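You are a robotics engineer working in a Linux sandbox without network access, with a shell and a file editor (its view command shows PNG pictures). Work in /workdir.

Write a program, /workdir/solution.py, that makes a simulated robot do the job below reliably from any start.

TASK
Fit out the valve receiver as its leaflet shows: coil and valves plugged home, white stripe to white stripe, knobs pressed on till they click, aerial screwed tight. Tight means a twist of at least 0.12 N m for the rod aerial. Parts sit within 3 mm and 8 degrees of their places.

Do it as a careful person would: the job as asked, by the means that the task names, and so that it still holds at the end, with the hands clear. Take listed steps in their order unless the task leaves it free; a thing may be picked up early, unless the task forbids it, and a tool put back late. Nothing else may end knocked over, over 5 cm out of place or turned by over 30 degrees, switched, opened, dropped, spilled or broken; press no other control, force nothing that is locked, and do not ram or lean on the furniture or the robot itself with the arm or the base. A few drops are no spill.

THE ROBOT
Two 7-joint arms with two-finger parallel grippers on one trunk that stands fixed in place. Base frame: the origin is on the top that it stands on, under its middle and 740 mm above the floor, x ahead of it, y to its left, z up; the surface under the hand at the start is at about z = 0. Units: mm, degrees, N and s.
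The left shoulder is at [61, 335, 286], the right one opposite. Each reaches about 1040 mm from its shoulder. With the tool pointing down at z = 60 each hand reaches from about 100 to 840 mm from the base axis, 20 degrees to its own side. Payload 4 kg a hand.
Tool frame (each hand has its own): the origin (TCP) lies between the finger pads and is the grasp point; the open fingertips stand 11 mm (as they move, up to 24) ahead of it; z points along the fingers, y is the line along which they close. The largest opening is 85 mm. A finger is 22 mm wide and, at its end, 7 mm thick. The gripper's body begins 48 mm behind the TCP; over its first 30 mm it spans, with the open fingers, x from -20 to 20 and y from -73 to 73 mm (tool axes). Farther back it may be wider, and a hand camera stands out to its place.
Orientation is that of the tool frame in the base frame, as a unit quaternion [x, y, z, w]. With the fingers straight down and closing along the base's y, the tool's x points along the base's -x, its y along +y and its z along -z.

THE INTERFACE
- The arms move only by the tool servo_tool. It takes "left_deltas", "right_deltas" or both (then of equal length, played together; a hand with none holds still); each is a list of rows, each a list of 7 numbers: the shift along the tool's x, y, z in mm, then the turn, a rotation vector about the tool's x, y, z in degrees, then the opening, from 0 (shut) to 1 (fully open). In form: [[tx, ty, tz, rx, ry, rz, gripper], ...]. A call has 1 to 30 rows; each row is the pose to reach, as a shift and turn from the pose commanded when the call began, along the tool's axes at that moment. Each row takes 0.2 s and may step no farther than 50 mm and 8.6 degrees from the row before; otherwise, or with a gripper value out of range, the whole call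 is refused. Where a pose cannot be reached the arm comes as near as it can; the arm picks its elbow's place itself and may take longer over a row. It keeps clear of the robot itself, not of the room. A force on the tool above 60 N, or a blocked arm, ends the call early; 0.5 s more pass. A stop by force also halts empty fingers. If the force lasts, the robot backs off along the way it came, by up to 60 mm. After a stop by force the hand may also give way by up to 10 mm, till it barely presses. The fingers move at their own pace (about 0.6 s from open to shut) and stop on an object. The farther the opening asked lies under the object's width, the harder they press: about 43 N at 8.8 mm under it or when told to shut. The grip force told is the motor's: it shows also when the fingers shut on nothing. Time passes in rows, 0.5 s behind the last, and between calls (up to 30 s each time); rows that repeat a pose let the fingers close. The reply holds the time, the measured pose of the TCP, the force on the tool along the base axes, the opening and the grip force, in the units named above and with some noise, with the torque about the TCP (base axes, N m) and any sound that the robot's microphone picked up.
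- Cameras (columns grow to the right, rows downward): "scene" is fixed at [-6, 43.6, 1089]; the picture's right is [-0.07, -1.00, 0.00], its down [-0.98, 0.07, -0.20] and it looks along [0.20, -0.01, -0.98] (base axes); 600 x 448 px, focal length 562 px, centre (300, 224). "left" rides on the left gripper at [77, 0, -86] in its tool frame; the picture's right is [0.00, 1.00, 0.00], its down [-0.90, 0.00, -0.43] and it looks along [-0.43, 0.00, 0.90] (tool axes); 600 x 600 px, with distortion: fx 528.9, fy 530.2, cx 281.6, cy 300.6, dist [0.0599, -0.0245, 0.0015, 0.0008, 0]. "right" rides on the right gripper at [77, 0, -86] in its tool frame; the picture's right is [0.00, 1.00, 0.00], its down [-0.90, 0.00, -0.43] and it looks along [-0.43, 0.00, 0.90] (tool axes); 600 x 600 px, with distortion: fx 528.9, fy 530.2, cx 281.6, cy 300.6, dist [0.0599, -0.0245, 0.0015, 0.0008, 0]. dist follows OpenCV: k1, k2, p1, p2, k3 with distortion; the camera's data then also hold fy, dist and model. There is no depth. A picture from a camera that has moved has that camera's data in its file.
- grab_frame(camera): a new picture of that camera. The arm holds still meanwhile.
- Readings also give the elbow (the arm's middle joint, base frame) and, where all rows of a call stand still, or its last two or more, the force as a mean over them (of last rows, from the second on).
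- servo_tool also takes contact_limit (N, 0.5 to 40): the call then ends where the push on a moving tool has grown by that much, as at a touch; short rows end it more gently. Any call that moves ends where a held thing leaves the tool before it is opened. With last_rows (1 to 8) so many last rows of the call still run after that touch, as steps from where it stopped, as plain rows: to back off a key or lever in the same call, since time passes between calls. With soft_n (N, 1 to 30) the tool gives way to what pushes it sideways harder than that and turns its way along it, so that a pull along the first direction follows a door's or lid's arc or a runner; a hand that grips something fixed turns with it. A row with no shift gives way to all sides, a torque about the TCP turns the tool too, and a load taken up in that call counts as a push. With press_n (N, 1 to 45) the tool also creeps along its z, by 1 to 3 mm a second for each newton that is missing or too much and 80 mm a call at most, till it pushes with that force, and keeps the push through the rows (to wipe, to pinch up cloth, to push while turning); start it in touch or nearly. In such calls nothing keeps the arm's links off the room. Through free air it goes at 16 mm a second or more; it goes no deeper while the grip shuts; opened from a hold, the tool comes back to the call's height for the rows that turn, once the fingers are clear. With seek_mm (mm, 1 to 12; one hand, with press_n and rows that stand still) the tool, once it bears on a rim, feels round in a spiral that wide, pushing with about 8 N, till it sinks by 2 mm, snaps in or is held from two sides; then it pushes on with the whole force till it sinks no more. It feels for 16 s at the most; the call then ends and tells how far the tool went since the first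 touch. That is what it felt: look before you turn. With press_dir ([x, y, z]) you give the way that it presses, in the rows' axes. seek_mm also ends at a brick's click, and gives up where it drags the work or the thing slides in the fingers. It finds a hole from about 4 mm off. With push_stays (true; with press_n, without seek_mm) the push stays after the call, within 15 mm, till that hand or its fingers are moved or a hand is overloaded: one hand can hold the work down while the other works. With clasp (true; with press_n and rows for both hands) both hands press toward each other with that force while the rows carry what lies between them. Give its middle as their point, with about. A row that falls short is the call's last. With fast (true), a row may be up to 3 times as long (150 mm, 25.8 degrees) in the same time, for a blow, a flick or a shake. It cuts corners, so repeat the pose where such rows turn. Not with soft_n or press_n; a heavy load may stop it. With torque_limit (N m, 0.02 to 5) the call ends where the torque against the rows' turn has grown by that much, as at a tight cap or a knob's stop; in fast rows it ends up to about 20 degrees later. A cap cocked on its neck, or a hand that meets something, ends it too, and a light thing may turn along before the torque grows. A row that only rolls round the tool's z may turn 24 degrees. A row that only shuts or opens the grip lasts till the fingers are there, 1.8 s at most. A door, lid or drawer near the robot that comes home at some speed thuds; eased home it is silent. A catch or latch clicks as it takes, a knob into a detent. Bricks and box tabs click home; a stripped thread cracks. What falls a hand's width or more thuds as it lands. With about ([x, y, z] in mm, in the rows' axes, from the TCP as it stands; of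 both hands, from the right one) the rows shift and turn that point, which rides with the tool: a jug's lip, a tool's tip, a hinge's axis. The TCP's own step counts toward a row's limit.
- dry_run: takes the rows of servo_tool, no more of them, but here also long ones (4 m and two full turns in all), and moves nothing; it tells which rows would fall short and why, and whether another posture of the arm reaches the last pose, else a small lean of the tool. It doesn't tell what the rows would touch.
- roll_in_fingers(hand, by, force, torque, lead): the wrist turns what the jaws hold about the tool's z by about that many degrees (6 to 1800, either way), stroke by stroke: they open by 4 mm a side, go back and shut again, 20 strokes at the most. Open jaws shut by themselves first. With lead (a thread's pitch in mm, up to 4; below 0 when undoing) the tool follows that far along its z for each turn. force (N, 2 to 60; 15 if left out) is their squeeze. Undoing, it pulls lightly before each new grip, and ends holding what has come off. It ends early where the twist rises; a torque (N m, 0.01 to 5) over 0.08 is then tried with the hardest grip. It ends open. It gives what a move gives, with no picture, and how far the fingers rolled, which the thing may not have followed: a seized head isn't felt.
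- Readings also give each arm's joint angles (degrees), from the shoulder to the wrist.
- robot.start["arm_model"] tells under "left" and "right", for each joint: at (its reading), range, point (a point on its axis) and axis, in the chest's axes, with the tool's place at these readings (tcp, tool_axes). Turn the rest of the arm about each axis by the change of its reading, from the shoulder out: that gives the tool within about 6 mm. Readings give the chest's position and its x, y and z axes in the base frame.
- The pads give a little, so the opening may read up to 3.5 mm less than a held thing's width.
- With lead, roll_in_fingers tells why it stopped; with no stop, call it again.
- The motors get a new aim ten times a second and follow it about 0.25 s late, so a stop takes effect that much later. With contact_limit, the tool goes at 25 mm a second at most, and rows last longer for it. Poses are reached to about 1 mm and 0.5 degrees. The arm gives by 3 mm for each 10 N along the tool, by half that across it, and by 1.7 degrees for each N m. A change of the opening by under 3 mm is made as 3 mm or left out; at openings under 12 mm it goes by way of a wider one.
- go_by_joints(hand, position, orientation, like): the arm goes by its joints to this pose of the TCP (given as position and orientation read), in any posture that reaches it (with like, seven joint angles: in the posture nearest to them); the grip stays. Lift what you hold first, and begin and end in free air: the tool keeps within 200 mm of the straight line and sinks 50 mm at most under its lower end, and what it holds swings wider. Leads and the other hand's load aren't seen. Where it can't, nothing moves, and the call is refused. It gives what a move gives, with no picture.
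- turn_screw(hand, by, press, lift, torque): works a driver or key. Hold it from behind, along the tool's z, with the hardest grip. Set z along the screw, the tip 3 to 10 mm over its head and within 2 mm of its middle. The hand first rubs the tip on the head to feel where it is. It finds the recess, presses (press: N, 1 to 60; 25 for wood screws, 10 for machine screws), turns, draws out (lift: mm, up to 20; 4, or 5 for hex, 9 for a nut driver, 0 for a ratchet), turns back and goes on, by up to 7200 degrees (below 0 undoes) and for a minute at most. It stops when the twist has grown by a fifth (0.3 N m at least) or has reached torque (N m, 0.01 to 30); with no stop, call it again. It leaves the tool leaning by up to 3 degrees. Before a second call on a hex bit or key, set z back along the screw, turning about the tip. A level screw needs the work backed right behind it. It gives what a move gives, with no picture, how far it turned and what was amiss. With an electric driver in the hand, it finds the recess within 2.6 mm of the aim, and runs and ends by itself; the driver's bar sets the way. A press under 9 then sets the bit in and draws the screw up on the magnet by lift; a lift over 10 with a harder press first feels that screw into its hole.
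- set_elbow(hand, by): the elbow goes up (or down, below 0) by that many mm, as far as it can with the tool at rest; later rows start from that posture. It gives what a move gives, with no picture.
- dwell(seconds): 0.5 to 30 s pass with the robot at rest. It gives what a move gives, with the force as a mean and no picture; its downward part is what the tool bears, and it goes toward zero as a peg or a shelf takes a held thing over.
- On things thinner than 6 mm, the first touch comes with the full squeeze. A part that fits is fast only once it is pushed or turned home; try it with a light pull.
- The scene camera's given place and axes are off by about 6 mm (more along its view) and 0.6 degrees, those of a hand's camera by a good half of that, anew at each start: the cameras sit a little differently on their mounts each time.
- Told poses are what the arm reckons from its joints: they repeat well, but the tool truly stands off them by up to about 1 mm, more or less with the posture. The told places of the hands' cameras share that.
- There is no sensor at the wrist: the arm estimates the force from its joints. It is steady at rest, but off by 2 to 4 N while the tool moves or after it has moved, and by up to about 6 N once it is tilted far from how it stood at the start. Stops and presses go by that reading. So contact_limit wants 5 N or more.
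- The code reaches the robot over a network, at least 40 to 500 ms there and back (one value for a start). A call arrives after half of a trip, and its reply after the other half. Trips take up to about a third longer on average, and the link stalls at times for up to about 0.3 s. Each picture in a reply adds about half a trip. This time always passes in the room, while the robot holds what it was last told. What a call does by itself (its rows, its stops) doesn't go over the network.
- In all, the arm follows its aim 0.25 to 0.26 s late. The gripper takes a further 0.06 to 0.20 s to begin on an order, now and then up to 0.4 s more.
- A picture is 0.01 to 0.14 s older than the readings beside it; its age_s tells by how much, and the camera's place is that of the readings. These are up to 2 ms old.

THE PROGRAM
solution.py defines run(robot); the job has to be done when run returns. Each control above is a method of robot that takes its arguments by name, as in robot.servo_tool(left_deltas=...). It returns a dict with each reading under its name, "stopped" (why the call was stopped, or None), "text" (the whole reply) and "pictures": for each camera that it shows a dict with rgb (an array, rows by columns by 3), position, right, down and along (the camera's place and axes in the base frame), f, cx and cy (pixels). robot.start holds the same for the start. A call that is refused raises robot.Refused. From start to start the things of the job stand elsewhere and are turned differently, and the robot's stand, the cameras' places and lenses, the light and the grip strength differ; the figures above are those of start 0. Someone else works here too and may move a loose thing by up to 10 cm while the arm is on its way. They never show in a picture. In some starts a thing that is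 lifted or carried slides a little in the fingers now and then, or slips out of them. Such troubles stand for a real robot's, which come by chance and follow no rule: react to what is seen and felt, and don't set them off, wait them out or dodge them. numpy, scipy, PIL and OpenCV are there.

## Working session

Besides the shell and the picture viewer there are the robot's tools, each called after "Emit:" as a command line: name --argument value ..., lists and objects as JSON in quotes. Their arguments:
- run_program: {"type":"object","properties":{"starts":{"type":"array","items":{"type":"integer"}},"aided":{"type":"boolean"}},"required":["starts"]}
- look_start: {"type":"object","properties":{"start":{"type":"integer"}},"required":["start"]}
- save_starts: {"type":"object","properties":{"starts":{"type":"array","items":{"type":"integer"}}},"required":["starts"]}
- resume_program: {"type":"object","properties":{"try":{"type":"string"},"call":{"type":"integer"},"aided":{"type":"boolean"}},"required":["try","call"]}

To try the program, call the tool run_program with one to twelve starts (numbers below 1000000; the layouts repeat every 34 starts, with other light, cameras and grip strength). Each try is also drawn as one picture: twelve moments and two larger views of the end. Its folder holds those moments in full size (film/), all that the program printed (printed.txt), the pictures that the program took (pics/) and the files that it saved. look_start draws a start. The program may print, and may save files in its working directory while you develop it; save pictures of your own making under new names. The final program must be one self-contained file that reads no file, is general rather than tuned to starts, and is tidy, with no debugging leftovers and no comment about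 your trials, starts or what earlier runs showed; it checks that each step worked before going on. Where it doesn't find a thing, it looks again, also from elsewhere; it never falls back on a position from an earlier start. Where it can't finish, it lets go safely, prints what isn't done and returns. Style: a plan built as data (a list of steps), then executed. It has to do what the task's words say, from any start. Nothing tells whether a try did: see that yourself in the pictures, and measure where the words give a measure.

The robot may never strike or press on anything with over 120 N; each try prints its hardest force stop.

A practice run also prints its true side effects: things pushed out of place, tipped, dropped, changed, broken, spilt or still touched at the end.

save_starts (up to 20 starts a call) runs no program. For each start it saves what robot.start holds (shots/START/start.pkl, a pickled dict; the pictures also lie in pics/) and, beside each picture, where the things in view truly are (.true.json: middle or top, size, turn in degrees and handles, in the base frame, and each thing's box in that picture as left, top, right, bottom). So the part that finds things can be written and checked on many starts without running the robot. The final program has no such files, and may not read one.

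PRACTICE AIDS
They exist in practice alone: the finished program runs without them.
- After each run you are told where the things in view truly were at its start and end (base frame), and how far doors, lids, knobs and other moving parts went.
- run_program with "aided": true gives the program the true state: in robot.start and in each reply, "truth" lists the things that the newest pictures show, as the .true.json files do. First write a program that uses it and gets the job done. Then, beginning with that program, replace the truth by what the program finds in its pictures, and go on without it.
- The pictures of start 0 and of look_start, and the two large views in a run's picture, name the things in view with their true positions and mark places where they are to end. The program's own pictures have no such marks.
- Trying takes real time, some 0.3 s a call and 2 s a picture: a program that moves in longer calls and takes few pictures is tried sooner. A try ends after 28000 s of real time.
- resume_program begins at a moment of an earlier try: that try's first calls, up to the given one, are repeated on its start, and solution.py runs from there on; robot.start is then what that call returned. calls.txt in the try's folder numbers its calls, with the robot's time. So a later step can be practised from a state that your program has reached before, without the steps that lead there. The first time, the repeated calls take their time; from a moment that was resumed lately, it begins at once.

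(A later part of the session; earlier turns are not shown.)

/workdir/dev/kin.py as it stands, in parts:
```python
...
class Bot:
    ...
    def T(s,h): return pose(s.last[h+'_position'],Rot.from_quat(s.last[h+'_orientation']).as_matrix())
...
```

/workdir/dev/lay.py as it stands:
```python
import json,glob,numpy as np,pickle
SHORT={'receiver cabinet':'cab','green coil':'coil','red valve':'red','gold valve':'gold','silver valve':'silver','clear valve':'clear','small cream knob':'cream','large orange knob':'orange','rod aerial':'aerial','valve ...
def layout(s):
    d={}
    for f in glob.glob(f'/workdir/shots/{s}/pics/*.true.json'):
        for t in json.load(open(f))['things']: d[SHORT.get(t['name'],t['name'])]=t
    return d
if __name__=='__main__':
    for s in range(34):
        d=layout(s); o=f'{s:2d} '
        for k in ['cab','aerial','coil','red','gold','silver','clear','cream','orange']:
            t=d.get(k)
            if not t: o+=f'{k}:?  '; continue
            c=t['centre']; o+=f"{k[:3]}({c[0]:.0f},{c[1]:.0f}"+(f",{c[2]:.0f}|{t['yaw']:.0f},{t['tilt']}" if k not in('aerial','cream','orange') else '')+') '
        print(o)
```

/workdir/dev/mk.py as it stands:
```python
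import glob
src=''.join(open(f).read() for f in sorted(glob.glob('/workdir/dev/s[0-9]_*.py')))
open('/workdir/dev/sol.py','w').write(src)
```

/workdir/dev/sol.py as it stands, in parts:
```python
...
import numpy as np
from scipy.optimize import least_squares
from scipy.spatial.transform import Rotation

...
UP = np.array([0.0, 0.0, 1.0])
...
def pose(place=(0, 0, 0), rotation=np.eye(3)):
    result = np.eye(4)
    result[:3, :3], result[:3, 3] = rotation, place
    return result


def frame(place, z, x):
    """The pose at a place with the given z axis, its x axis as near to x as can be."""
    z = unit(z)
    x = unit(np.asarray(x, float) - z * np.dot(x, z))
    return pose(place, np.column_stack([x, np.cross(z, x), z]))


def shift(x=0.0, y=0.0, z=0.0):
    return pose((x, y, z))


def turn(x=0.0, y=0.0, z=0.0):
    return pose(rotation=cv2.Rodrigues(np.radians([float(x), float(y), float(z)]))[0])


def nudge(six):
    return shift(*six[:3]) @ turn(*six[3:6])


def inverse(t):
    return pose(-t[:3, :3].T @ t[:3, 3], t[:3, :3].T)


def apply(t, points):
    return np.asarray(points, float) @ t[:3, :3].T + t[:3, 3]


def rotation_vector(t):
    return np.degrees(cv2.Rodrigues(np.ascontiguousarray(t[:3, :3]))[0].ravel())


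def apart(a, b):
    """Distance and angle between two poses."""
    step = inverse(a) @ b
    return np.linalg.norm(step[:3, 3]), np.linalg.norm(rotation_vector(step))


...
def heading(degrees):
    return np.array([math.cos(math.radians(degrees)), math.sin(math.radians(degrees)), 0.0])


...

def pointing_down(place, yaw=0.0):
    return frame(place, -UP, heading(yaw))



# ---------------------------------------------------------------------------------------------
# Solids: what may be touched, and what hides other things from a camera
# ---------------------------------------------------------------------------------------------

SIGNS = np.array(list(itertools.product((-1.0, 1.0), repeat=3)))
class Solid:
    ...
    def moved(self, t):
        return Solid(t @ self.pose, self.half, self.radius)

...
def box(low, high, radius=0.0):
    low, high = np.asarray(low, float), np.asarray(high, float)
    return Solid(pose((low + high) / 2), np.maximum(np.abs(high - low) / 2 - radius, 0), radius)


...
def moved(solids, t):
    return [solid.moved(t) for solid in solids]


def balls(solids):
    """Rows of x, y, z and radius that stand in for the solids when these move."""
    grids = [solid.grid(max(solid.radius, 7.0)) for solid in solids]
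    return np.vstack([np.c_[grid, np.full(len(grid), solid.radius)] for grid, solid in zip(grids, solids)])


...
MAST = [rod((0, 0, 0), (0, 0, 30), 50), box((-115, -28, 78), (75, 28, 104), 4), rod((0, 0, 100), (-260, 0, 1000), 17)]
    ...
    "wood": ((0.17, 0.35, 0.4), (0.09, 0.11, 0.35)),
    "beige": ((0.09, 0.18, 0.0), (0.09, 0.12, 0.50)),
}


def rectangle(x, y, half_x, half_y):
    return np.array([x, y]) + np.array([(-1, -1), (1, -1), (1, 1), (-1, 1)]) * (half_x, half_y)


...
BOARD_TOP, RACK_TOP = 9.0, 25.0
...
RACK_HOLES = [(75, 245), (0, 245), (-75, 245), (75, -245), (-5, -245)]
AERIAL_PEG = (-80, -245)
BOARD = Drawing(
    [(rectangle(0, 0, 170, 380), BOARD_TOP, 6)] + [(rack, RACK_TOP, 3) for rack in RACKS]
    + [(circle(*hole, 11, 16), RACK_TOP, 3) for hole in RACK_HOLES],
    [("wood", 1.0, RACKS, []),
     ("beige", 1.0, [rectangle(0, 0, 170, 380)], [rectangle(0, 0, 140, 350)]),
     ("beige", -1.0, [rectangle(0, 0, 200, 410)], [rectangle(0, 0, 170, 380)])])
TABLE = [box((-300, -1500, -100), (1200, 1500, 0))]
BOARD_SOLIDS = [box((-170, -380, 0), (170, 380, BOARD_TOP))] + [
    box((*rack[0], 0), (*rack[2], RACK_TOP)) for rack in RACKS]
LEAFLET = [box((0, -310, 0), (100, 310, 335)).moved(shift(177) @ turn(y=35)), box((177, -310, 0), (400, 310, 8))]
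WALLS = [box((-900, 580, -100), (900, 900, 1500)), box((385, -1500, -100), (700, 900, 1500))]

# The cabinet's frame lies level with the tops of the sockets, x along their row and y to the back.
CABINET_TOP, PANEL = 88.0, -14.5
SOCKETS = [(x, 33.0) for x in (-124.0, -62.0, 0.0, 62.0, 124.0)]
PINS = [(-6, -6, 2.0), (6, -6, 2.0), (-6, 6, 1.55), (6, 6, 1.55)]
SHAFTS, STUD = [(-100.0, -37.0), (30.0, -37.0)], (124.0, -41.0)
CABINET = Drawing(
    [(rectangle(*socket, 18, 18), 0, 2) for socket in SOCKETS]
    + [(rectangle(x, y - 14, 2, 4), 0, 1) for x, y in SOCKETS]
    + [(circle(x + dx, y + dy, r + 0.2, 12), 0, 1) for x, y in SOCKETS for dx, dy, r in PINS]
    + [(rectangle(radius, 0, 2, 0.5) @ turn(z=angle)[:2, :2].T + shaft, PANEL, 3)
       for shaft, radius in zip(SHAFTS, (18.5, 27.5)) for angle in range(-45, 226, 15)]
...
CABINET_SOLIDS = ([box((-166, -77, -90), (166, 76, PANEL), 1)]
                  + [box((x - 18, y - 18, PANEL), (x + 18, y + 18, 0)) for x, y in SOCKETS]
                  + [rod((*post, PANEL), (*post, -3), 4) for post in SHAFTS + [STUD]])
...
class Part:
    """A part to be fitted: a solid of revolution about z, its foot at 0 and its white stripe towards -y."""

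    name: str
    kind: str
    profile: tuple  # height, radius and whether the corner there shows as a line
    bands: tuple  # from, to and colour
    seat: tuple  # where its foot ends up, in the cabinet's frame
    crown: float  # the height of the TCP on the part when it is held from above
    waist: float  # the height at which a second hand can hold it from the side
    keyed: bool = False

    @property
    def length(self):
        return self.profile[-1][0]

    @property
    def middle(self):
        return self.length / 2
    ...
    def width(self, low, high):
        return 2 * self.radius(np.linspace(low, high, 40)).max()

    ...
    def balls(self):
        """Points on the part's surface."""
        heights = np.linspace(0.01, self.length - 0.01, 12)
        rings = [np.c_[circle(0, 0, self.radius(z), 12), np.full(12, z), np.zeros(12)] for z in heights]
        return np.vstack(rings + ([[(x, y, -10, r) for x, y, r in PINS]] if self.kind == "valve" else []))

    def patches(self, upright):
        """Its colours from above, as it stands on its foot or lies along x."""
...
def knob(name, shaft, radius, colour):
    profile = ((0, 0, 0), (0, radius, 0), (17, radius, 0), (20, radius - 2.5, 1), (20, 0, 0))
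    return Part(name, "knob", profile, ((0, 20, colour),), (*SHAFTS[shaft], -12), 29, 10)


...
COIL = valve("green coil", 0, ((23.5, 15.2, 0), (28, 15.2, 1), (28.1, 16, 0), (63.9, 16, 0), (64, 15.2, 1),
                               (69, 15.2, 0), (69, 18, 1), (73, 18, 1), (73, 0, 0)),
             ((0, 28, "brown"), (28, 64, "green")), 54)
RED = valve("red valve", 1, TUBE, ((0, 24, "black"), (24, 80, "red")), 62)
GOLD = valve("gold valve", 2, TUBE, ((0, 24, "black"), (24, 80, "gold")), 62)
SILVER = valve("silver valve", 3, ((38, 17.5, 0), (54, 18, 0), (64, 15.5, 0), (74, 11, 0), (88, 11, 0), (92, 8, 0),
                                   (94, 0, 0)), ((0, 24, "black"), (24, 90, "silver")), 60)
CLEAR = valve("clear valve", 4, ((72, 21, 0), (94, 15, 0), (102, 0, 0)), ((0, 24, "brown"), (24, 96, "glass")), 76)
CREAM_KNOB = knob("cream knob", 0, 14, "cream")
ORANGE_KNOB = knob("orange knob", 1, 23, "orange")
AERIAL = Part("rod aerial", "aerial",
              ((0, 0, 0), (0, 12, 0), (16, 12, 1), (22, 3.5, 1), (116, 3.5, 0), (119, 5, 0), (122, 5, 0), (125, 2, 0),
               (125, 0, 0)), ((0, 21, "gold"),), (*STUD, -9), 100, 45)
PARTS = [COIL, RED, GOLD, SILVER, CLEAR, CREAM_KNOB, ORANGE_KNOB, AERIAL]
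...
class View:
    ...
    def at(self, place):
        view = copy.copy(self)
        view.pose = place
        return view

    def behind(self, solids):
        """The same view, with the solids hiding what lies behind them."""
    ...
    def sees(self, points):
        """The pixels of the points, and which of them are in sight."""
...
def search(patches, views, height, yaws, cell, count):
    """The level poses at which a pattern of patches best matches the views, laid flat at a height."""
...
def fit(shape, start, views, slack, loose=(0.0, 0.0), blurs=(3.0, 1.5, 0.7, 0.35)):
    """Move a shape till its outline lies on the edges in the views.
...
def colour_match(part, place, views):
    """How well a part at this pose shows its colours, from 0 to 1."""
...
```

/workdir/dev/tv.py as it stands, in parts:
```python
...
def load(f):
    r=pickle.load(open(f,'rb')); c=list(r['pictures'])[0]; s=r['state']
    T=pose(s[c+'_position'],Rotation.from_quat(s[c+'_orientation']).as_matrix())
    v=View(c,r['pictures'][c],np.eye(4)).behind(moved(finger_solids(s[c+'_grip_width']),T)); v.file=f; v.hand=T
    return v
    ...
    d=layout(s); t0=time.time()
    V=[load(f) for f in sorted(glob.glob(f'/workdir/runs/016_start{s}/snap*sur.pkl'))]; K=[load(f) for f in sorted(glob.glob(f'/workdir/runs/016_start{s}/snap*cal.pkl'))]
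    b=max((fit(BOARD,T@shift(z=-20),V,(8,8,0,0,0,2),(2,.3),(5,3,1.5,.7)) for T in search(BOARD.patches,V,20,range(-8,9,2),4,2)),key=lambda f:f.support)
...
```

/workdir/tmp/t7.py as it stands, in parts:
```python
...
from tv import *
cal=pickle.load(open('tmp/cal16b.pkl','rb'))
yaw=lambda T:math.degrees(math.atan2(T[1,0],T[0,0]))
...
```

View /workdir/tmp/a.png

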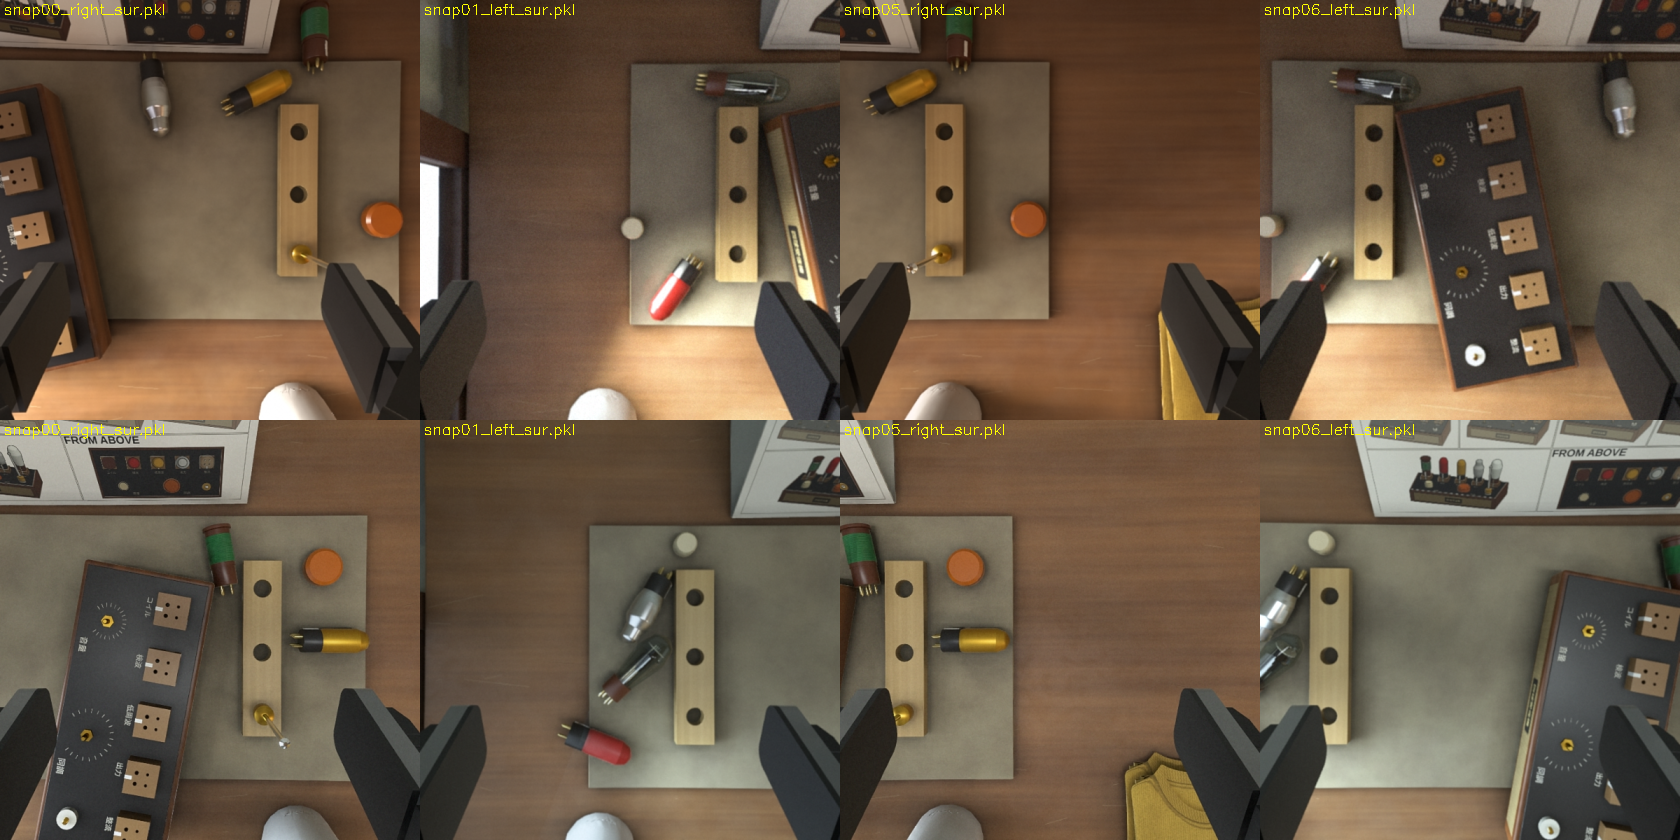

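```bash
cd /workdir && df -h . | tail -1; du -sh runs; for r in 009 010; do echo == $r; sed -n '/^def run/,$p' runs/${r}_start4/solution.py | cut -c1-200 | head -50; cut -c1-330 runs/${r}_start4/printed.txt | sed 's/J \[[^]]*\]//' | tail -32; done
```

```text
/dev/vda        252G  2.1G   80G   3% /
559M	runs
== 009
def run(robot):
    b=Bot(robot); b.grip['right']=0
    b.go('left',down([350,250,300],0))
    S=C@shift(62,33,0); G=S@inv(IN)
    def rel(): 
        E=inv(S)@b.T('right')@IN; print('      rel',np.round(E[:3,3],2),np.round(rotvec(E),2),b.last['right_force'],b.last['right_ft_torque'],[l[:150] for l in b.last['text'].split('\n') if not l.star
    b.rep=lambda *a:None; b.extra=lambda:None
    b.go('right',shift(z=30)@G)
    for dx,dy,a in ((1,0,0),(2,0,0),(-1.5,0,0),(0,1.5,0),(0,-2.5,0),(0,0,6),(0,0,12),(3,1,0)):
        print('TRY',dx,dy,a)
        G=S@shift(dx,dy)@turn(z=a)@inv(IN)
        b.move('right',shift(z=18)@G,step=10,hold=1); b.move('right',shift(z=15)@G,hold=1); rel()
        b.move('right',shift(z=3)@G,step=2,contact_limit=6); rel()
        b.raw('right',[[0,0,0,0,0,0,0]]*4,press_n=8); rel()
        if dx<3: b.move('right',shift(z=20)@G,step=4); rel()
    b.raw('right',[[0,0,0,0,0,0,0]]*4,press_n=35,seek_mm=4); rel()
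    b.last=robot.dwell(seconds=0.5); rel()
    b.raw('right',[[0,0,0,0,0,0,0]]*2); rel()
    b.raw('right',[[0,0,-1,0,0,0,0]]*2); rel()
    b.raw('right',[[0,0,-3,0,0,0,0]]*2); rel()
    b.jaw('right',46); rel()
    b.raw('right',[[0,0,-10,0,0,0,46/85]]*2); rel()
    b.raw('right',[[0,0,-10,0,0,0,46/85]]*2); rel()
    b.move('right',shift(z=110)@G,step=20); rel()
    # knob
    K=np.array([393,-395,19.])
    b.jaw('right',85)
    P=down(K+[0,0,12],0)
    b.go('right',P@shift(z=-170)); b.move('right',P@shift(z=-70),g=66/85); b.snap('right','knob')
    b.move('right',P,step=15,hold=1); b.jaw('right',0); print(b.last['right_grip_width']); b.snap('right','knob')
    b.move('right',P@shift(z=-220))
    B=pose([350,-40,260],axes([0,1,-1],[1,0,0]))
    b.go('right',B)
    t=(B@[0,0,15,1])[:3]
    b.go('left',look(t,[0,-1,0.1],140,[0,0,1])); b.snap('left','knob')
    b.go('right',B@turn(z=90)); b.snap('left','knob');b.snap('right','knob')
    b.go('left',down([350,250,300],0))
    S=C@shift(30,-37,0)
    G=pose(S[:3,3],axes([0,0,-1],-S[:3,1]))
    def rel(): 
        E=inv(S)@b.T('right'); print('      rel',np.round(E[:3,3],2),b.last['right_force'],b.last['right_ft_torque'],[l[:150] for l in b.last['text'].split('\n') if not l.startswith(('left','right','c
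    b.go('right',shift(z=160)@G)
    b.move('right',shift(z=40)@G,hold=1);b.move('right',shift(z=36)@G,hold=1); rel(); b.snap('right','knob')
    b.move('right',shift(z=5)@G,step=2,contact_limit=6); rel()
    for n in (8,15,30,40):
        b.raw('right',[[0,0,0,0,0,0,0]]*6,press_n=n); rel()
    b.snap('right','knob')
    b.jaw('right',60); rel()
    b.move('right',shift(z=170)@G); b.snap('right','knob')
    # aerial
      rel [ 3.6   1.81 12.52] [-0.01  0.14  0.09] [0.7, -1.2, 9.1] [-0.08, 0.42, -0.07] []
      rel [-0.37 -0.52 -0.38] [-0.35  0.11  0.32] [0.2, 0.5, 1.9] [-0.1, 0.12, -0.09] ['the right tool went since the first touch: [-1.7, 4.0, -12.8]', 'heard: snap']
      rel [-0.37 -0.51 -0.38] [-0.35  0.11  0.2 ] [0.2, 0.7, 1.5] [-0.11, 0.1, -0.09] []
      rel [-0.37 -0.51 -0.38] [-0.35  0.11  0.2 ] [0.2, 0.7, 1.5] [-0.12, 0.09, -0.09] []
      rel [-0.29 -0.38 -0.38] [-0.24  0.12  0.2 ] [1.4, 1.3, 1.3] [-0.09, 0.06, -0.08] []
      rel [-0.2  -0.59  2.12] [-0.32 -0.12  0.2 ] [0.9, -0.7, -2.2] [-0.16, 0.03, -0.11] []
      rel [-0.36  0.26  3.42] [-0.1 -0.1  0.2] [0.8, 0.0, 0.2] [-0.02, 0.02, -0.03] []
      rel [-0.46  0.45 13.82] [-0.1 -0.1  0.2] [0.7, 0.2, -1.7] [-0.08, 0.02, -0.04] []
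      rel [-0.92  0.11 23.72] [-0.1 -0.1  0.2] [1.1, 0.3, -1.5] [-0.04, 0.1, -0.09] []
      rel [  3.76   0.52 109.52] [-0.11  0.02  0.2 ] [1.1, -0.7, -1.5] [0.0, 0.22, 0.05] []
plan [-11.3  11.8   0.  114.7  -0.   53.5  11.3]
46.1
plan [ 13.6  10.2   0.  124.5 -60.7  52.   28.8]
plan [  13.1   81.9    0.   120.4  -88.9  123.6 -153.7]
REFUSED it found no way there; nothing moved
plan [ 13.6  10.2   0.  124.5 -60.7  52.  -61.2]
plan [ 15.2   0.2   0.  107.7   0.   72.  -15.2]
plan [ 45.2   6.7   0.  110.9  -0.   62.3 131.4]
      rel [-2.000e-02 -1.000e-02  3.541e+01] [1.7, -0.3, 1.0] [0.02, 0.35, -0.1] []
      rel [ 0.06 -0.29 12.41] [0.4, 0.3, 2.9] [-0.02, 0.1, -0.01] []
      rel [-0.04 -0.29 12.41] [-0.2, -0.4, 7.5] [-0.03, 0.13, 0.0] []
      rel [-0.25 -0.2  12.31] [-3.1, -1.0, 15.2] [-0.04, 0.17, 0.0] []
      rel [-0.45 -0.22 12.01] [-5.7, -3.6, 30.6] [-0.13, 0.18, 0.0] []
      rel [-0.26 -0.1   6.41] [-5.0, -5.7, 40.4] [-0.25, 0.23, -0.1] ['heard: snap']
      rel [-0.16 -0.19  6.41] [0.8, 0.2, 2.2] [-0.08, 0.09, -0.09] []
aerial
plan [ 18.1  -4.2   0.  119.8  -0.   64.4 -18.1]
go right [ 300. -250.  260.] err [-0.3  0.   0.1] [0.2 0.  0. ]  F [0.8, 0.5, -0.3] w 60.5 0.1 t 203.8 
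plan [ 55.4  28.5   0.  103.  -49.4  35.8 -90.8]
go left [ 256.5 -198.6  192.6] err [0.3 0.1 0.4] [ 0.2 -0.1  0. ]  F [1.7, 1.6, 2.8] w 85.1 0.0 t 208.4 
plan [ 70.4  23.5   0.  132.2 163.9  16.5  10.2]
go left [ 248.9 -129.8  149.4] err [-0.3  0.1  0.3] [ 0.2  0.1 -0.2]  F [1.2, 0.4, 0.2] w 85.1 0.0 t 220.1 
== 010
def run(robot):
    b=Bot(robot)
    b.go('left',down([350,250,300],0))
    b.go('right',down([550,-520,400],0))
    h='left'
    P=down([224,-307,128],-20)
    b.go(h,P@shift(z=-120)); b.jaw(h,30); b.move(h,P@shift(z=-60)); b.snap(h,'aer')
    b.move(h,P,step=15,hold=1); b.snap(h,'aer'); b.jaw(h,0); b.snap(h,'aer')
    b.move(h,P@shift(z=-20),step=5);b.move(h,P@shift(z=-100)); b.snap(h,'aer')
    S=C@shift(125,-41,-9)
    def rel(): 
        E=inv(S)@b.T(h); print('      rel',np.round(E[:3,3],2),b.last[h+'_force'],b.last[h+'_ft_torque'],b.last[h+'_joint angles'][6],b.last[h+'_grip_width'],b.last['t'],[l[:400] for l in b.last['text
    b.rep=lambda *a:None; b.extra=lambda:None
    G=down(S[:3,3]+[0,0,103],-20)
    b.go(h,shift(z=40)@G); b.snap(h,'aer')
    b.go('right',look(S[:3,3]+[0,0,25],[-0.5,1,-0.6],250,[0,0,-1]))
    b.move(h,shift(z=12)@G,hold=1);b.move(h,shift(z=11)@G,hold=1); rel(); b.snap('right','aer');b.snap(h,'aer')
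    b.move(h,shift(z=-2)@G,step=2,contact_limit=5); rel()
    b.raw(h,[[0,0,0,0,0,0,0]]*4,press_n=6); rel(); b.snap('right','aer')
    for k in range(4):
        b.last=robot.roll_in_fingers(hand=h,by=360,force=30,torque=0.17,lead=1.0); rel(); b.snap('right','aer')
    b.move(h,shift(z=60)@G,g=0.3)
plan [ 15.2   0.2   0.  107.7   0.   72.  -15.2]
go left [350. 250. 300.] err [ 0.1  0.3 -0.3] [0.1 0.  0.3]  F [1.3, 0.2, 1.5] w 85.1 0.0 t 9.2 
plan [-21.4  31.1   0.   47.2  -0.  101.7  21.4]
go right [ 550. -520.  400.] err [ 0.1 -0.2  0. ] [ 0.  -0.1 -0.2]  F [1.6, 1.6, 1.3] w 85.1 0.0 t 16.1 
plan [ 75.5  55.1   0.   29.3   0.   95.7 -55.5]
go left [ 224. -307.  248.] err [ 0.2 -0.2  0.2] [ 0.2 -0.2  0. ]  F [1.4, 0.6, 2.9] w 85.1 0.1 t 20.5 
raw left [ 224.1 -307.   248.2] err [0. 0. 0.] [0. 0. 0.]  F [1.4, 0.4, 2.8] w 30.4 0.0 t 21.9 
   | ["left joints allow a turn about the tool's z of: [60.0, -120.0]"]
mv left [ 224. -307.  188.] err [ 0.5 -0.2  0.1] [0.  0.2 0. ]  F [0.7, 0.1, 2.1] w 30.4 0.1 t 25.1 
mv left [ 224. -307.  128.] err [  0.1   0.2 -56.9] [0.  0.1 0. ]  F [1.1, 0.2, 2.6] w 30.4 0.1 t 26.0 
raw left [ 223.9 -307.2  184.7] err [0. 0. 0.] [0. 0. 0.]  F [1.1, 0.2, 2.7] w 0.0 33.7 t 27.4 
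   | ["left joints allow a turn about the tool's z of: [250.0, -10.0]"]
mv left [ 224. -307.  148.] err [  0.2  -0.2 -27.1] [0.  0.1 0. ]  F [-0.6, -0.2, 2.6] w 0.0 33.8 t 29.9 
mv left [ 224. -307.  228.] err [-0.  -0.1  0.4] [0.  0.1 0. ]  F [0.6, 0.8, 1.5] w 0.0 34.0 t 30.9 
plan [ 66.9  38.6   0.   66.7   0.   74.7 -46.9]
plan [-19.2  21.6   0.  115.1 -25.6  72.8 -30. ]
      rel [ -0.48  -0.45 113.66] [0.3, -0.3, 1.2] [0.03, 0.16, 0.01] -47.5 0.0 41.9 []
      rel [9.7000e-01 5.0000e-02 1.0126e+02] [0.9, -0.3, 2.1] [0.01, 0.15, 0.02] -47.5 0.0 44.2 []
      rel [ 0.76  0.14 96.36] [0.2, -0.2, 3.6] [0.04, 0.07, 0.02] -47.5 0.0 45.6 []
      rel [ 0.86  0.14 96.46] [0.3, -0.2, 3.6] [0.05, 0.08, 0.01] -47.5 0.0 47.9 ['fingers rolled: 0.0', 'strokes: 0']
      rel [ 0.86  0.14 96.46] [0.2, -0.3, 3.5] [0.05, 0.07, 0.01] -47.5 0.0 50.1 ['fingers rolled: 0.0', 'strokes: 0']
      rel [ 0.86  0.14 96.46] [0.3, -0.3, 3.5] [0.06, 0.08, 0.01] -47.5 0.0 52.4 ['fingers rolled: 0.0', 'strokes: 0']
      rel [ 0.86  0.14 96.46] [0.3, -0.3, 3.5] [0.05, 0.09, 0.01] -47.5 0.0 54.6 ['fingers rolled: 0.0', 'strokes: 0']
```

```bash
cd /workdir && for r in 011 012 015; do echo == $r; sed -n '/^def run/,$p' runs/${r}_start4/solution.py | grep -v "E=inv(S)" | cut -c1-200 | head -40; cut -c1-300 runs/${r}_start4/printed.txt | sed 's/J \[[^]]*\]//' | grep -v "^plan\|^go\|^mv\|^raw" | tail -22; done
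```

```text
== 011
def run(robot):
    b=Bot(robot)
    h='right'
    b.go('left',down([350,250,300],0))
    A=np.array([224.5,-307,25.])
    def tilted(p,yaw,th):
        u=np.array([math.cos(math.radians(yaw)),math.sin(math.radians(yaw)),0])
        return pose(p,axes(-u*math.sin(math.radians(th))-np.array([0,0,math.cos(math.radians(th))]),u))
    P=tilted(A+[0,0,100],8,10)
    b.go(h,shift(z=110)@P); b.jaw(h,30); b.snap(h,'aer'); b.move(h,shift(z=55)@P); b.snap(h,'aer')
    b.move(h,P,step=15,hold=1); b.move(h,P,hold=1); b.snap(h,'aer'); b.jaw(h,0); b.snap(h,'aer')
    b.move(h,shift(z=20)@P,step=5);b.move(h,shift(z=120)@P); b.snap(h,'aer')
    S=C@shift(124,-41,-9)
    def rel(): 
    b.rep=lambda *a:None; b.extra=lambda:None
    G=tilted(S[:3,3]+[0,0,100],20,10)
    b.go(h,shift(z=40)@G); b.snap(h,'aer')
    b.go('left',look(S[:3,3]+[0,0,25],[-0.3,-1,-0.6],250,[0,0,-1]))
    b.move(h,shift(z=14)@G,hold=1);b.move(h,shift(z=13)@G,hold=1); rel(); b.snap('left','aer');b.snap(h,'aer')
    b.move(h,shift(z=-2)@G,step=2,contact_limit=5); rel(); b.snap('left','aer')
    b.jaw(h,25); rel(); b.snap('left','aer')
    V=down(S[:3,3]+[0,0,104],20)
    b.move(h,V,hold=1); b.move(h,V,hold=1); rel(); b.snap('left','aer')
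    for k in range(5):
        b.last=robot.roll_in_fingers(hand=h,by=360,force=30,torque=0.17,lead=1.0); rel(); b.snap('left','aer')
    b.move(h,shift(z=60)@V,g=0.3)
   | ["right joints allow a turn about the tool's z of: [180.0, -180.0]"]
   | ["right joints allow a turn about the tool's z of: [270.0, -290.0]"]
      rel [  0.45   0.75 113.36] [1.3, 0.2, 1.0] [-0.25, 0.19, -0.15] -9.5 7.0 34.8 []
      rel [ -0.65   0.39 105.36] [0.7, 0.4, 2.0] [-0.16, -0.04, -0.07] -9.4 7.0 36.9 []
      rel [3.8000e-01 5.0000e-02 1.0526e+02] [0.5, 0.6, 1.6] [-0.22, -0.07, -0.03] -9.3 25.0 38.2 []
      rel [  0.31  -0.55 103.16] [-0.3, 0.5, 1.7] [-0.24, -0.07, -0.01] -13.1 25.0 40.6 []
      rel [ 2.0000e-02 -7.7000e-01  1.0146e+02] [0.4, -1.0, 1.0] [0.27, 0.17, -0.02] -14.5 13.1 72.5 ['fingers rolled: 360.0', 'strokes: 4']
      rel [  0.26  -1.46 100.26] [1.6, -0.5, 0.4] [-0.04, 0.25, 0.0] -14.3 13.1 104.8 ['fingers rolled: 360.0', 'strokes: 4']
      rel [-0.25 -1.39 98.66] [1.3, 0.2, 0.5] [-0.07, 0.29, -0.02] -13.3 12.8 139.2 ['fingers rolled: 360.0', 'strokes: 4']
      rel [ 0.33 -1.05 96.86] [0.6, 0.5, 1.1] [-0.07, 0.24, -0.12] -13.4 12.8 172.7 ['fingers rolled: 360.0', 'strokes: 4']
      rel [ 0.77 -1.72 94.96] [0.7, 0.4, 0.2] [-0.14, 0.04, -0.07] -13.0 12.8 204.6 ['fingers rolled: 360.0', 'strokes: 4']
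== 012
def run(robot):
    b=Bot(robot); h='right'
    S=C@shift(124,-41,-9)
    def rel(): 
    b.rep=lambda *a:None; b.extra=lambda:None
    for k in range(4):
        b.last=robot.roll_in_fingers(hand=h,by=360,force=30,torque=0.17,lead=1.0); rel(); b.snap('left','aer')
        print({k:v for k,v in b.last.items() if not k.startswith(('left','right','chest','text','truth'))})
      rel [-4.000e-02 -1.670e+00  9.356e+01] [1.4, -0.1, 0.9] [0.05, 0.11, 0.15] -13.8 12.8 236.5 ['fingers rolled: 360.0', 'strokes: 4']
{'stopped': None, 't': 236.5, 'fingers rolled': 360.0, 'strokes': 4, 'pictures': {}}
      rel [ 0.7  -2.43 92.06] [0.9, -0.3, 0.3] [0.02, 0.13, 0.01] -15.0 12.8 290.6 ['fingers rolled: 360.0', 'strokes: 7']
{'stopped': None, 't': 290.6, 'fingers rolled': 360.0, 'strokes': 7, 'pictures': {}}
      rel [-0.17 -1.27 90.06] [1.1, -0.3, 0.7] [-0.08, 0.11, 0.12] -14.7 12.8 344.5 ['fingers rolled: 360.0', 'strokes: 7']
{'stopped': None, 't': 344.5, 'fingers rolled': 360.0, 'strokes': 7, 'pictures': {}}
      rel [ 0.83 -1.22 90.96] [1.6, 0.6, 0.6] [-0.07, 0.1, -0.11] -13.7 12.8 379.4 ['fingers rolled: 360.0', 'strokes: 4']
{'stopped': None, 't': 379.4, 'fingers rolled': 360.0, 'strokes': 4, 'pictures': {}}
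== 015
def run(robot):
    b=Bot(robot); h='right'
    S=C@shift(124,-41,-9)
    def yaw():
        t=robot.grab_frame(camera='left')['truth']
        return [x['yaw'] for x in t if 'aerial' in x['name']][0]-[x['yaw'] for x in t if 'cabinet' in x['name']][0]
    b.rep=lambda *a:None; b.extra=lambda:None
    def tw(a,g,n=5,hold=0,**k):
        b.raw(h,[[0,0,0,0,0,a*min(1,(i+1)/n),g] for i in range(n+hold)],**k); return 'stopped in' in b.last['text']
    def at(s):
        V=down(S[:3,3]+[0,0,s],40)
        b.move(h,V,g=0.25,hold=1); b.move(h,V,hold=1)
    tz=lambda:b.last[h+'_ft_torque'][2]
    for lim in (0.15,0.2,0.25,0.3):
        at(98); o=[]
        for k in range(5): o.append((int(tw(12,.25,4,torque_limit=lim)),tz()))
        print('free',lim,o); o=[]
        at(98)
        for k in range(5):
            b.jaw(h,0); s=tw(12,0,4,torque_limit=lim); a=tz(); b.jaw(h,15); o.append((int(s),a,tz()))
        print('rod',lim,o,yaw())
    for n in (2,5,20):
        at(98); o=[]
        for k in range(5):
            b.jaw(h,0); a0=tz(); tw(12,0,n); a=tz(); b.jaw(h,15); o.append((a0,a,tz()))
        print('plain',n,o,yaw())
free 0.15 [(0, -0.02), (0, -0.02), (0, -0.05), (0, -0.03), (0, -0.03)]
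rod 0.15 [(1, -0.38, -0.18), (1, -0.27, -0.08), (1, -0.24, -0.05), (1, -0.14, -0.03), (1, -0.23, -0.1)] 193.0
free 0.2 [(0, -0.06), (0, -0.07), (0, -0.09), (0, -0.02), (0, 0.09)]
rod 0.2 [(1, -0.12, 0.03), (1, -0.07, 0.07), (1, -0.12, 0.01), (1, -0.19, -0.03), (1, -0.24, -0.04)] 195.0
free 0.25 [(0, -0.15), (0, -0.1), (0, 0.01), (0, -0.09), (0, -0.04)]
rod 0.25 [(1, -0.09, 0.01), (0, 0.12, 0.0), (1, -0.14, 0.0), (1, -0.19, -0.04), (0, -0.01, -0.14)] 193.0
free 0.3 [(0, -0.1), (0, 0.13), (0, -0.03), (0, 0.04), (0, 0.03)]
rod 0.3 [(1, -0.11, 0.03), (0, 0.13, -0.01), (1, 0.0, 0.07), (0, 0.07, -0.02), (0, 0.11, -0.09)] 193.0
plain 2 [(-0.14, 0.21, -0.05), (-0.05, 0.26, 0.0), (-0.01, 0.17, -0.02), (-0.02, 0.2, 0.02), (0.0, 0.04, -0.1)] 193.0
plain 5 [(0.06, 0.26, 0.08), (0.09, 0.12, 0.0), (0.01, 0.11, -0.08), (-0.08, 0.18, 0.01), (0.0, 0.13, -0.22)] 193.0
plain 20 [(0.03, 0.26, 0.07), (0.11, 0.1, -0.05), (-0.04, 0.07, -0.03), (0.03, 0.23, 0.01), (0.0, 0.13, -0.09)] 193.0
```

```bash
cd /workdir && python - <<'E'
s=open('dev/s1_core.py').read()
s=s.replace("from scipy.optimize import least_squares\n","")
s=s.replace('''def pointing_down(place, yaw=0.0):
    return frame(place, -UP, heading(yaw))

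''','''def pointing_down(place, yaw=0.0):
    return frame(place, -UP, heading(yaw))


def between(a, b, share):
    """The pose at a share of the straight way from a to b."""
    step = inverse(a) @ b
    return a @ nudge(share * np.r_[step[:3, 3], rotation_vector(step)])
''')
open('dev/s1_core.py','w').write(s)

s=open('dev/s3_things.py').read()
s=s.replace('''    "beige": ((0.09, 0.18, 0.0), (0.09, 0.12, 0.50)),
''','''    "beige": ((0.09, 0.18, 0.0), (0.09, 0.12, 0.50)),
    "paper": ((0.03, 0.04, 0.5), (0.09, 0.10, 0.45)),
''')
old=s[s.index("LEAFLET = [box"):s.index("# The cabinet's frame lies")]
new='''WALLS = [box((-900, 580, -100), (900, 900, 1500)), box((385, -1500, -100), (700, 900, 1500))]

# The leaflet's frame lies on the table in the middle of its lower edge; it leans back along x.
LEAFLET_PATCHES = [("paper", 1.0, [rectangle(5, 0, 5, 210)], []),
                   ("paper", -1.0, [rectangle(-8, 0, 5, 210)], []),
                   ("paper", -0.5, [rectangle(5, side * 232, 5, 16) for side in (-1, 1)], [])]
LEAFLET_SOLIDS = [box((0, -214, 0), (8, 214, 335)).moved(shift(-2) @ turn(y=35))]

'''
s=s.replace(old,new)
s=s.replace("    crown: float  # the height of the TCP on the part when it is held from above\n    waist: float  # the height at which a second hand can hold it from the side\n",
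"    crown: float  # how far down the fingertips reach when it is held from above\n    waist: float  # the height at which it is held from the side and leaves its crown free\n")
s=s.replace('''((0, 28, "brown"), (28, 64, "green")), 54)''','''((0, 28, "brown"), (28, 64, "green")), 27)''')
s=s.replace('''(24, 80, "red")), 62)''','''(24, 80, "red")), 36)''').replace('''(24, 80, "gold")), 62)''','''(24, 80, "gold")), 36)''')
s=s.replace('''(24, 90, "silver")), 60)''','''(24, 90, "silver")), 33)''').replace('''(24, 96, "glass")), 76)''','''(24, 96, "glass")), 54)''')
s=s.replace("(*SHAFTS[shaft], -12), 29, 10)","(*SHAFTS[shaft], -12), 6, 10)").replace('''(*STUD, -9), 100, 45)''','''(*STUD, -9), 76, 45)''')
open('dev/s3_things.py','w').write(s)
E
cat > dev/s5_scene.py <<'E'


# ---------------------------------------------------------------------------------------------
# What is known about the table
# ---------------------------------------------------------------------------------------------

PART_SEEN, OUTLINE_SEEN = 0.26, 0.5


class Trouble(Exception):
    """Something did not go as planned."""


def upright(place):
    return place[2, 2] > 0.8


def judge(part, guess, views):
    """How convincingly the views show a part near the guess, and its pose there."""
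    slack = (4, 4, 4, 2, 2, 0) if upright(guess) else (5, 4, 4, 8, 6, 0)
    found = fit(part, guess, views, slack, blurs=(3, 1.5, 0.8))
    return found.support * colour_match(part, found.pose, views) ** 0.5, found.pose


class Scene:
    """The poses of the things, as they were last seen."""

    def __init__(self):
        self.board = self.leaflet = self.cabinet = None
        self.loose, self.seated = {}, []

    def seat(self, part):
        return self.cabinet @ shift(*part.seat)

    def part_solids(self, without=None):
        places = {**self.loose, **{part: self.seat(part) for part in self.seated}}
        return [solid for part in places if part is not without for solid in moved(part.solids, places[part])]

    def solids(self, without=None):
        if self.cabinet is None:
            return moved(TABLE, shift(z=190))
        return (TABLE + moved(BOARD_SOLIDS + WALLS, self.board) + moved(LEAFLET_SOLIDS, self.leaflet)
                + moved(CABINET_SOLIDS, self.cabinet) + self.part_solids(without))

    def find_board(self, views):
        fits = [fit(BOARD, guess @ shift(z=-20), views, (8, 8, 0, 0, 0, 2), (2, 0.3), (5, 3, 1.5, 0.7))
                for guess in search(BOARD.patches, views, 20, range(-12, 13, 2), 4, 2)]
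        best = max(fits, key=lambda found: found.support, default=None)
        leaflets = search(LEAFLET_PATCHES, views, 4, range(-8, 9), 3, 1)
        if best is None or best.support < OUTLINE_SEEN or not leaflets:
            return False
        self.board, self.leaflet = best.pose, shift(z=-4) @ leaflets[0]
        return True

    def fit_cabinet(self, guess, views, slack, loose, blurs):
        seated = [solid for part in self.seated for solid in moved(part.solids, guess @ shift(*part.seat))]
        return fit(CABINET, guess, [view.behind(seated) for view in views], slack, loose, blurs)

    def find_cabinet(self, views):
        fits = [self.fit_cabinet(guess @ shift(x, 0, CABINET_TOP - 80) @ turn(z=flip), views,
                                 (6, 6, 2, 1, 1, 3), (2, 0.3), (4, 2, 1, 0.5))
                for guess in search(CABINET.patches, views, 80, range(0, 360, 4), 4, 1)
                for flip in (0, 180) for x in (-12, 0, 12)]
        best = max(fits, key=lambda found: found.support, default=None)
        if best is None or best.support < OUTLINE_SEEN:
            return False
        self.cabinet = best.pose
        return True

    def confirm_cabinet(self, views):
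        found = self.fit_cabinet(self.cabinet, views, (3, 3, 0.7, 0.3, 0.3, 1), (0, 0), (3, 1.5, 0.7, 0.35))
        if found.support >= OUTLINE_SEEN:
            self.cabinet = found.pose
        return found.support >= OUTLINE_SEEN

    def clear_of_others(self, part, views):
        others = (moved(CABINET_SOLIDS[:1], self.cabinet) + moved(LEAFLET_SOLIDS, self.leaflet) + MAST[:2]
                  + self.part_solids(part))
        return [view.behind(others) for view in views]

    def guesses(self, part, views, floor):
        """Poses in which the part may rest on a surface at this height."""
        lying = search(part.patches(False), views, floor + part.width(0, part.length) / 2, range(0, 360, 10), 2.5, 4)
        band, foot = 0.8 * part.bands[-1][1], floor + (0 if part.kind == "knob" else 14)
        standing = search(part.patches(True), views, foot + band, [0], 2.5, 3)
        return ([guess @ turn(y=90) @ shift(z=-part.middle) for guess in lying]
                + [guess @ shift(z=-band) for guess in standing])

    def find(self, part, views, floors=(BOARD_TOP,)):
        """Search the views for a loose part."""
        views = self.clear_of_others(part, views)
        guesses = [guess for floor in floors for guess in self.guesses(part, views, floor)]
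        if part.kind != "knob":
            guesses += [self.board @ shift(*hole, RACK_TOP) for hole in RACK_HOLES + [AERIAL_PEG]]
        score, place = max((judge(part, guess, views) for guess in guesses), key=lambda found: found[0],
                           default=(0, None))
        if score >= PART_SEEN:
            self.loose[part] = judge(part, place, views)[1]
        return score >= PART_SEEN

    def confirm(self, part, views):
        """Whether the part still shows where it was; its pose is brought up to date."""
        score, place = judge(part, self.loose[part], self.clear_of_others(part, views))
        if score >= PART_SEEN:
            self.loose[part] = place
        return score >= PART_SEEN

    def refresh(self, views):
        """Follow up the loose parts that are in full sight, and the cabinet."""
        outline = apply(self.cabinet, CABINET.lines[0])
        if views[0].sees(outline)[1].mean() > 0.3 and not self.confirm_cabinet(views):
            self.find_cabinet(views)
        for part in list(self.loose):
            view, = self.clear_of_others(part, views[:1])
            if view.sees(apply(self.loose[part], part.balls[:, :3]))[1].mean() > 0.8 and not self.confirm(part, views):
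                self.find(part, views)
E
python dev/mk.py; cat > tmp/t8.py <<'E'
import sys; sys.path.insert(0,'dev')
from tv import *
import sol
cal=pickle.load(open('tmp/cal16b.pkl','rb'))
KEY=dict(zip(PARTS,'coil red gold silver clear cream orange aerial'.split()))
def centre(part,T): return apply(T,(0,0,(part.length-12*(part.kind=='valve'))/2))
yaw=lambda T:math.degrees(math.atan2(T[1,0],T[0,0]))
POS={}
for s in range(12):
    B,C,M=cal[s]; d=layout(s); S=Scene()
    V=[load(f) for f in sorted(glob.glob(f'/workdir/runs/016_start{s}/snap*sur.pkl'))]; V=[v.at(v.pose@M[v.camera]) for v in V]
    t0=time.time(); S.find_board(V); S.find_cabinet(V)
    o=f'{s:2d} {(S.leaflet[:2,3]-d["leaf"]["centre"][:2]).round()} {yaw(S.leaflet)-90-d["leaf"]["yaw"]:.0f} b{(S.board[:2,3]-d["board"]["centre"][:2]).round()} c{apart(S.cabinet,C)[0]:.0f}'
    for part in (RED,ORANGE_KNOB,COIL,AERIAL,GOLD,CREAM_KNOB,SILVER,CLEAR):
        if S.find(part,V):
            e=np.linalg.norm(centre(part,S.loose[part])-d[KEY[part]]['centre'])
            o+=f' {KEY[part][:3]} {judge(part,S.loose[part],S.clear_of_others(part,V))[0]:.2f} e{e:.0f}'+('!' if e>8 else ' ')
        else: o+=f' {KEY[part][:3]} -------'
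    print(o,round(time.time()-t0,1)); POS[s]=(S.board,S.leaflet,C,{p.name:T for p,T in S.loose.items()})
pickle.dump(POS,open('tmp/pos16.pkl','wb'))
E
python tmp/t8.py
```

```text
 0 [-94.  -1.] -1 b[-1. -0.] c1 red 0.57 e6  ora 0.47 e0  coi 0.44 e1  aer 0.56 e1  gol 0.64 e1  cre 0.50 e2  sil 0.45 e1  cle 0.39 e2  16.2
 1 [-94.   1.] 0 b[0. 2.] c1 red 0.58 e1  ora 0.48 e1  coi 0.39 e1  aer 0.55 e1  gol 0.61 e0  cre 0.53 e0  sil 0.56 e10! cle 0.52 e2  16.3
 2 [-92.  -3.] 0 b[0. 1.] c1 red 0.42 e1  ora 0.36 e1  coi 0.37 e1  aer 0.48 e1  gol 0.45 e1  cre 0.44 e1  sil 0.36 e3  cle 0.43 e3  15.2
 3 [-93.  -1.] 0 b[-0.  2.] c1 red 0.52 e6  ora ------- coi 0.31 e4  aer 0.51 e3  gol 0.55 e2  cre 0.44 e3  sil 0.34 e2  cle 0.43 e2  14.7
 4 [-94.  -6.] 0 b[0. 1.] c1 red 0.59 e6  ora 0.52 e2  coi 0.44 e1  aer 0.49 e2  gol 0.34 e2  cre 0.48 e1  sil 0.43 e0  cle 0.39 e1  14.7
 5 [-93.   2.] 0 b[-0. -2.] c0 red 0.53 e1  ora 0.36 e5  coi 0.43 e1  aer 0.55 e7  gol 0.50 e1  cre 0.53 e1  sil 0.54 e1  cle 0.52 e1  15.1
 6 [-96.   2.] -1 b[-1.  1.] c1 red 0.35 e3  ora 0.37 e3  coi 0.42 e0  aer 0.51 e1  gol 0.58 e1  cre 0.46 e1  sil 0.41 e1  cle 0.35 e1  15.2
 7 [-95.  -1.] -1 b[-0.  0.] c1 red 0.58 e3  ora 0.52 e1  coi 0.38 e2  aer 0.58 e1  gol 0.63 e1  cre 0.56 e3  sil 0.52 e3  cle 0.40 e2  15.6
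 8 [-95.   4.] -1 b[-0.  1.] c1 red 0.38 e1  ora 0.43 e1  coi 0.33 e2  aer 0.40 e1  gol 0.49 e1  cre 0.41 e1  sil 0.42 e1  cle 0.32 e3  15.7
 9 [-95.  -1.] -1 b[0. 1.] c1 red 0.50 e2  ora 0.46 e2  coi 0.38 e2  aer 0.51 e2  gol 0.54 e1  cre 0.51 e1  sil 0.41 e1  cle 0.30 e1  15.7
10 [-94.  -1.] 0 b[0. 1.] c0 red 0.61 e1  ora 0.45 e5  coi 0.39 e1  aer 0.43 e1  gol 0.62 e1  cre 0.46 e1  sil 0.43 e1  cle 0.45 e1  15.8
11 [-94.   1.] -1 b[-1.  1.] c1 red 0.59 e1  ora 0.49 e6  coi 0.44 e5  aer 0.50 e6  gol 0.52 e3  cre 0.59 e3  sil 0.43 e1  cle 0.43 e6  15.6
```

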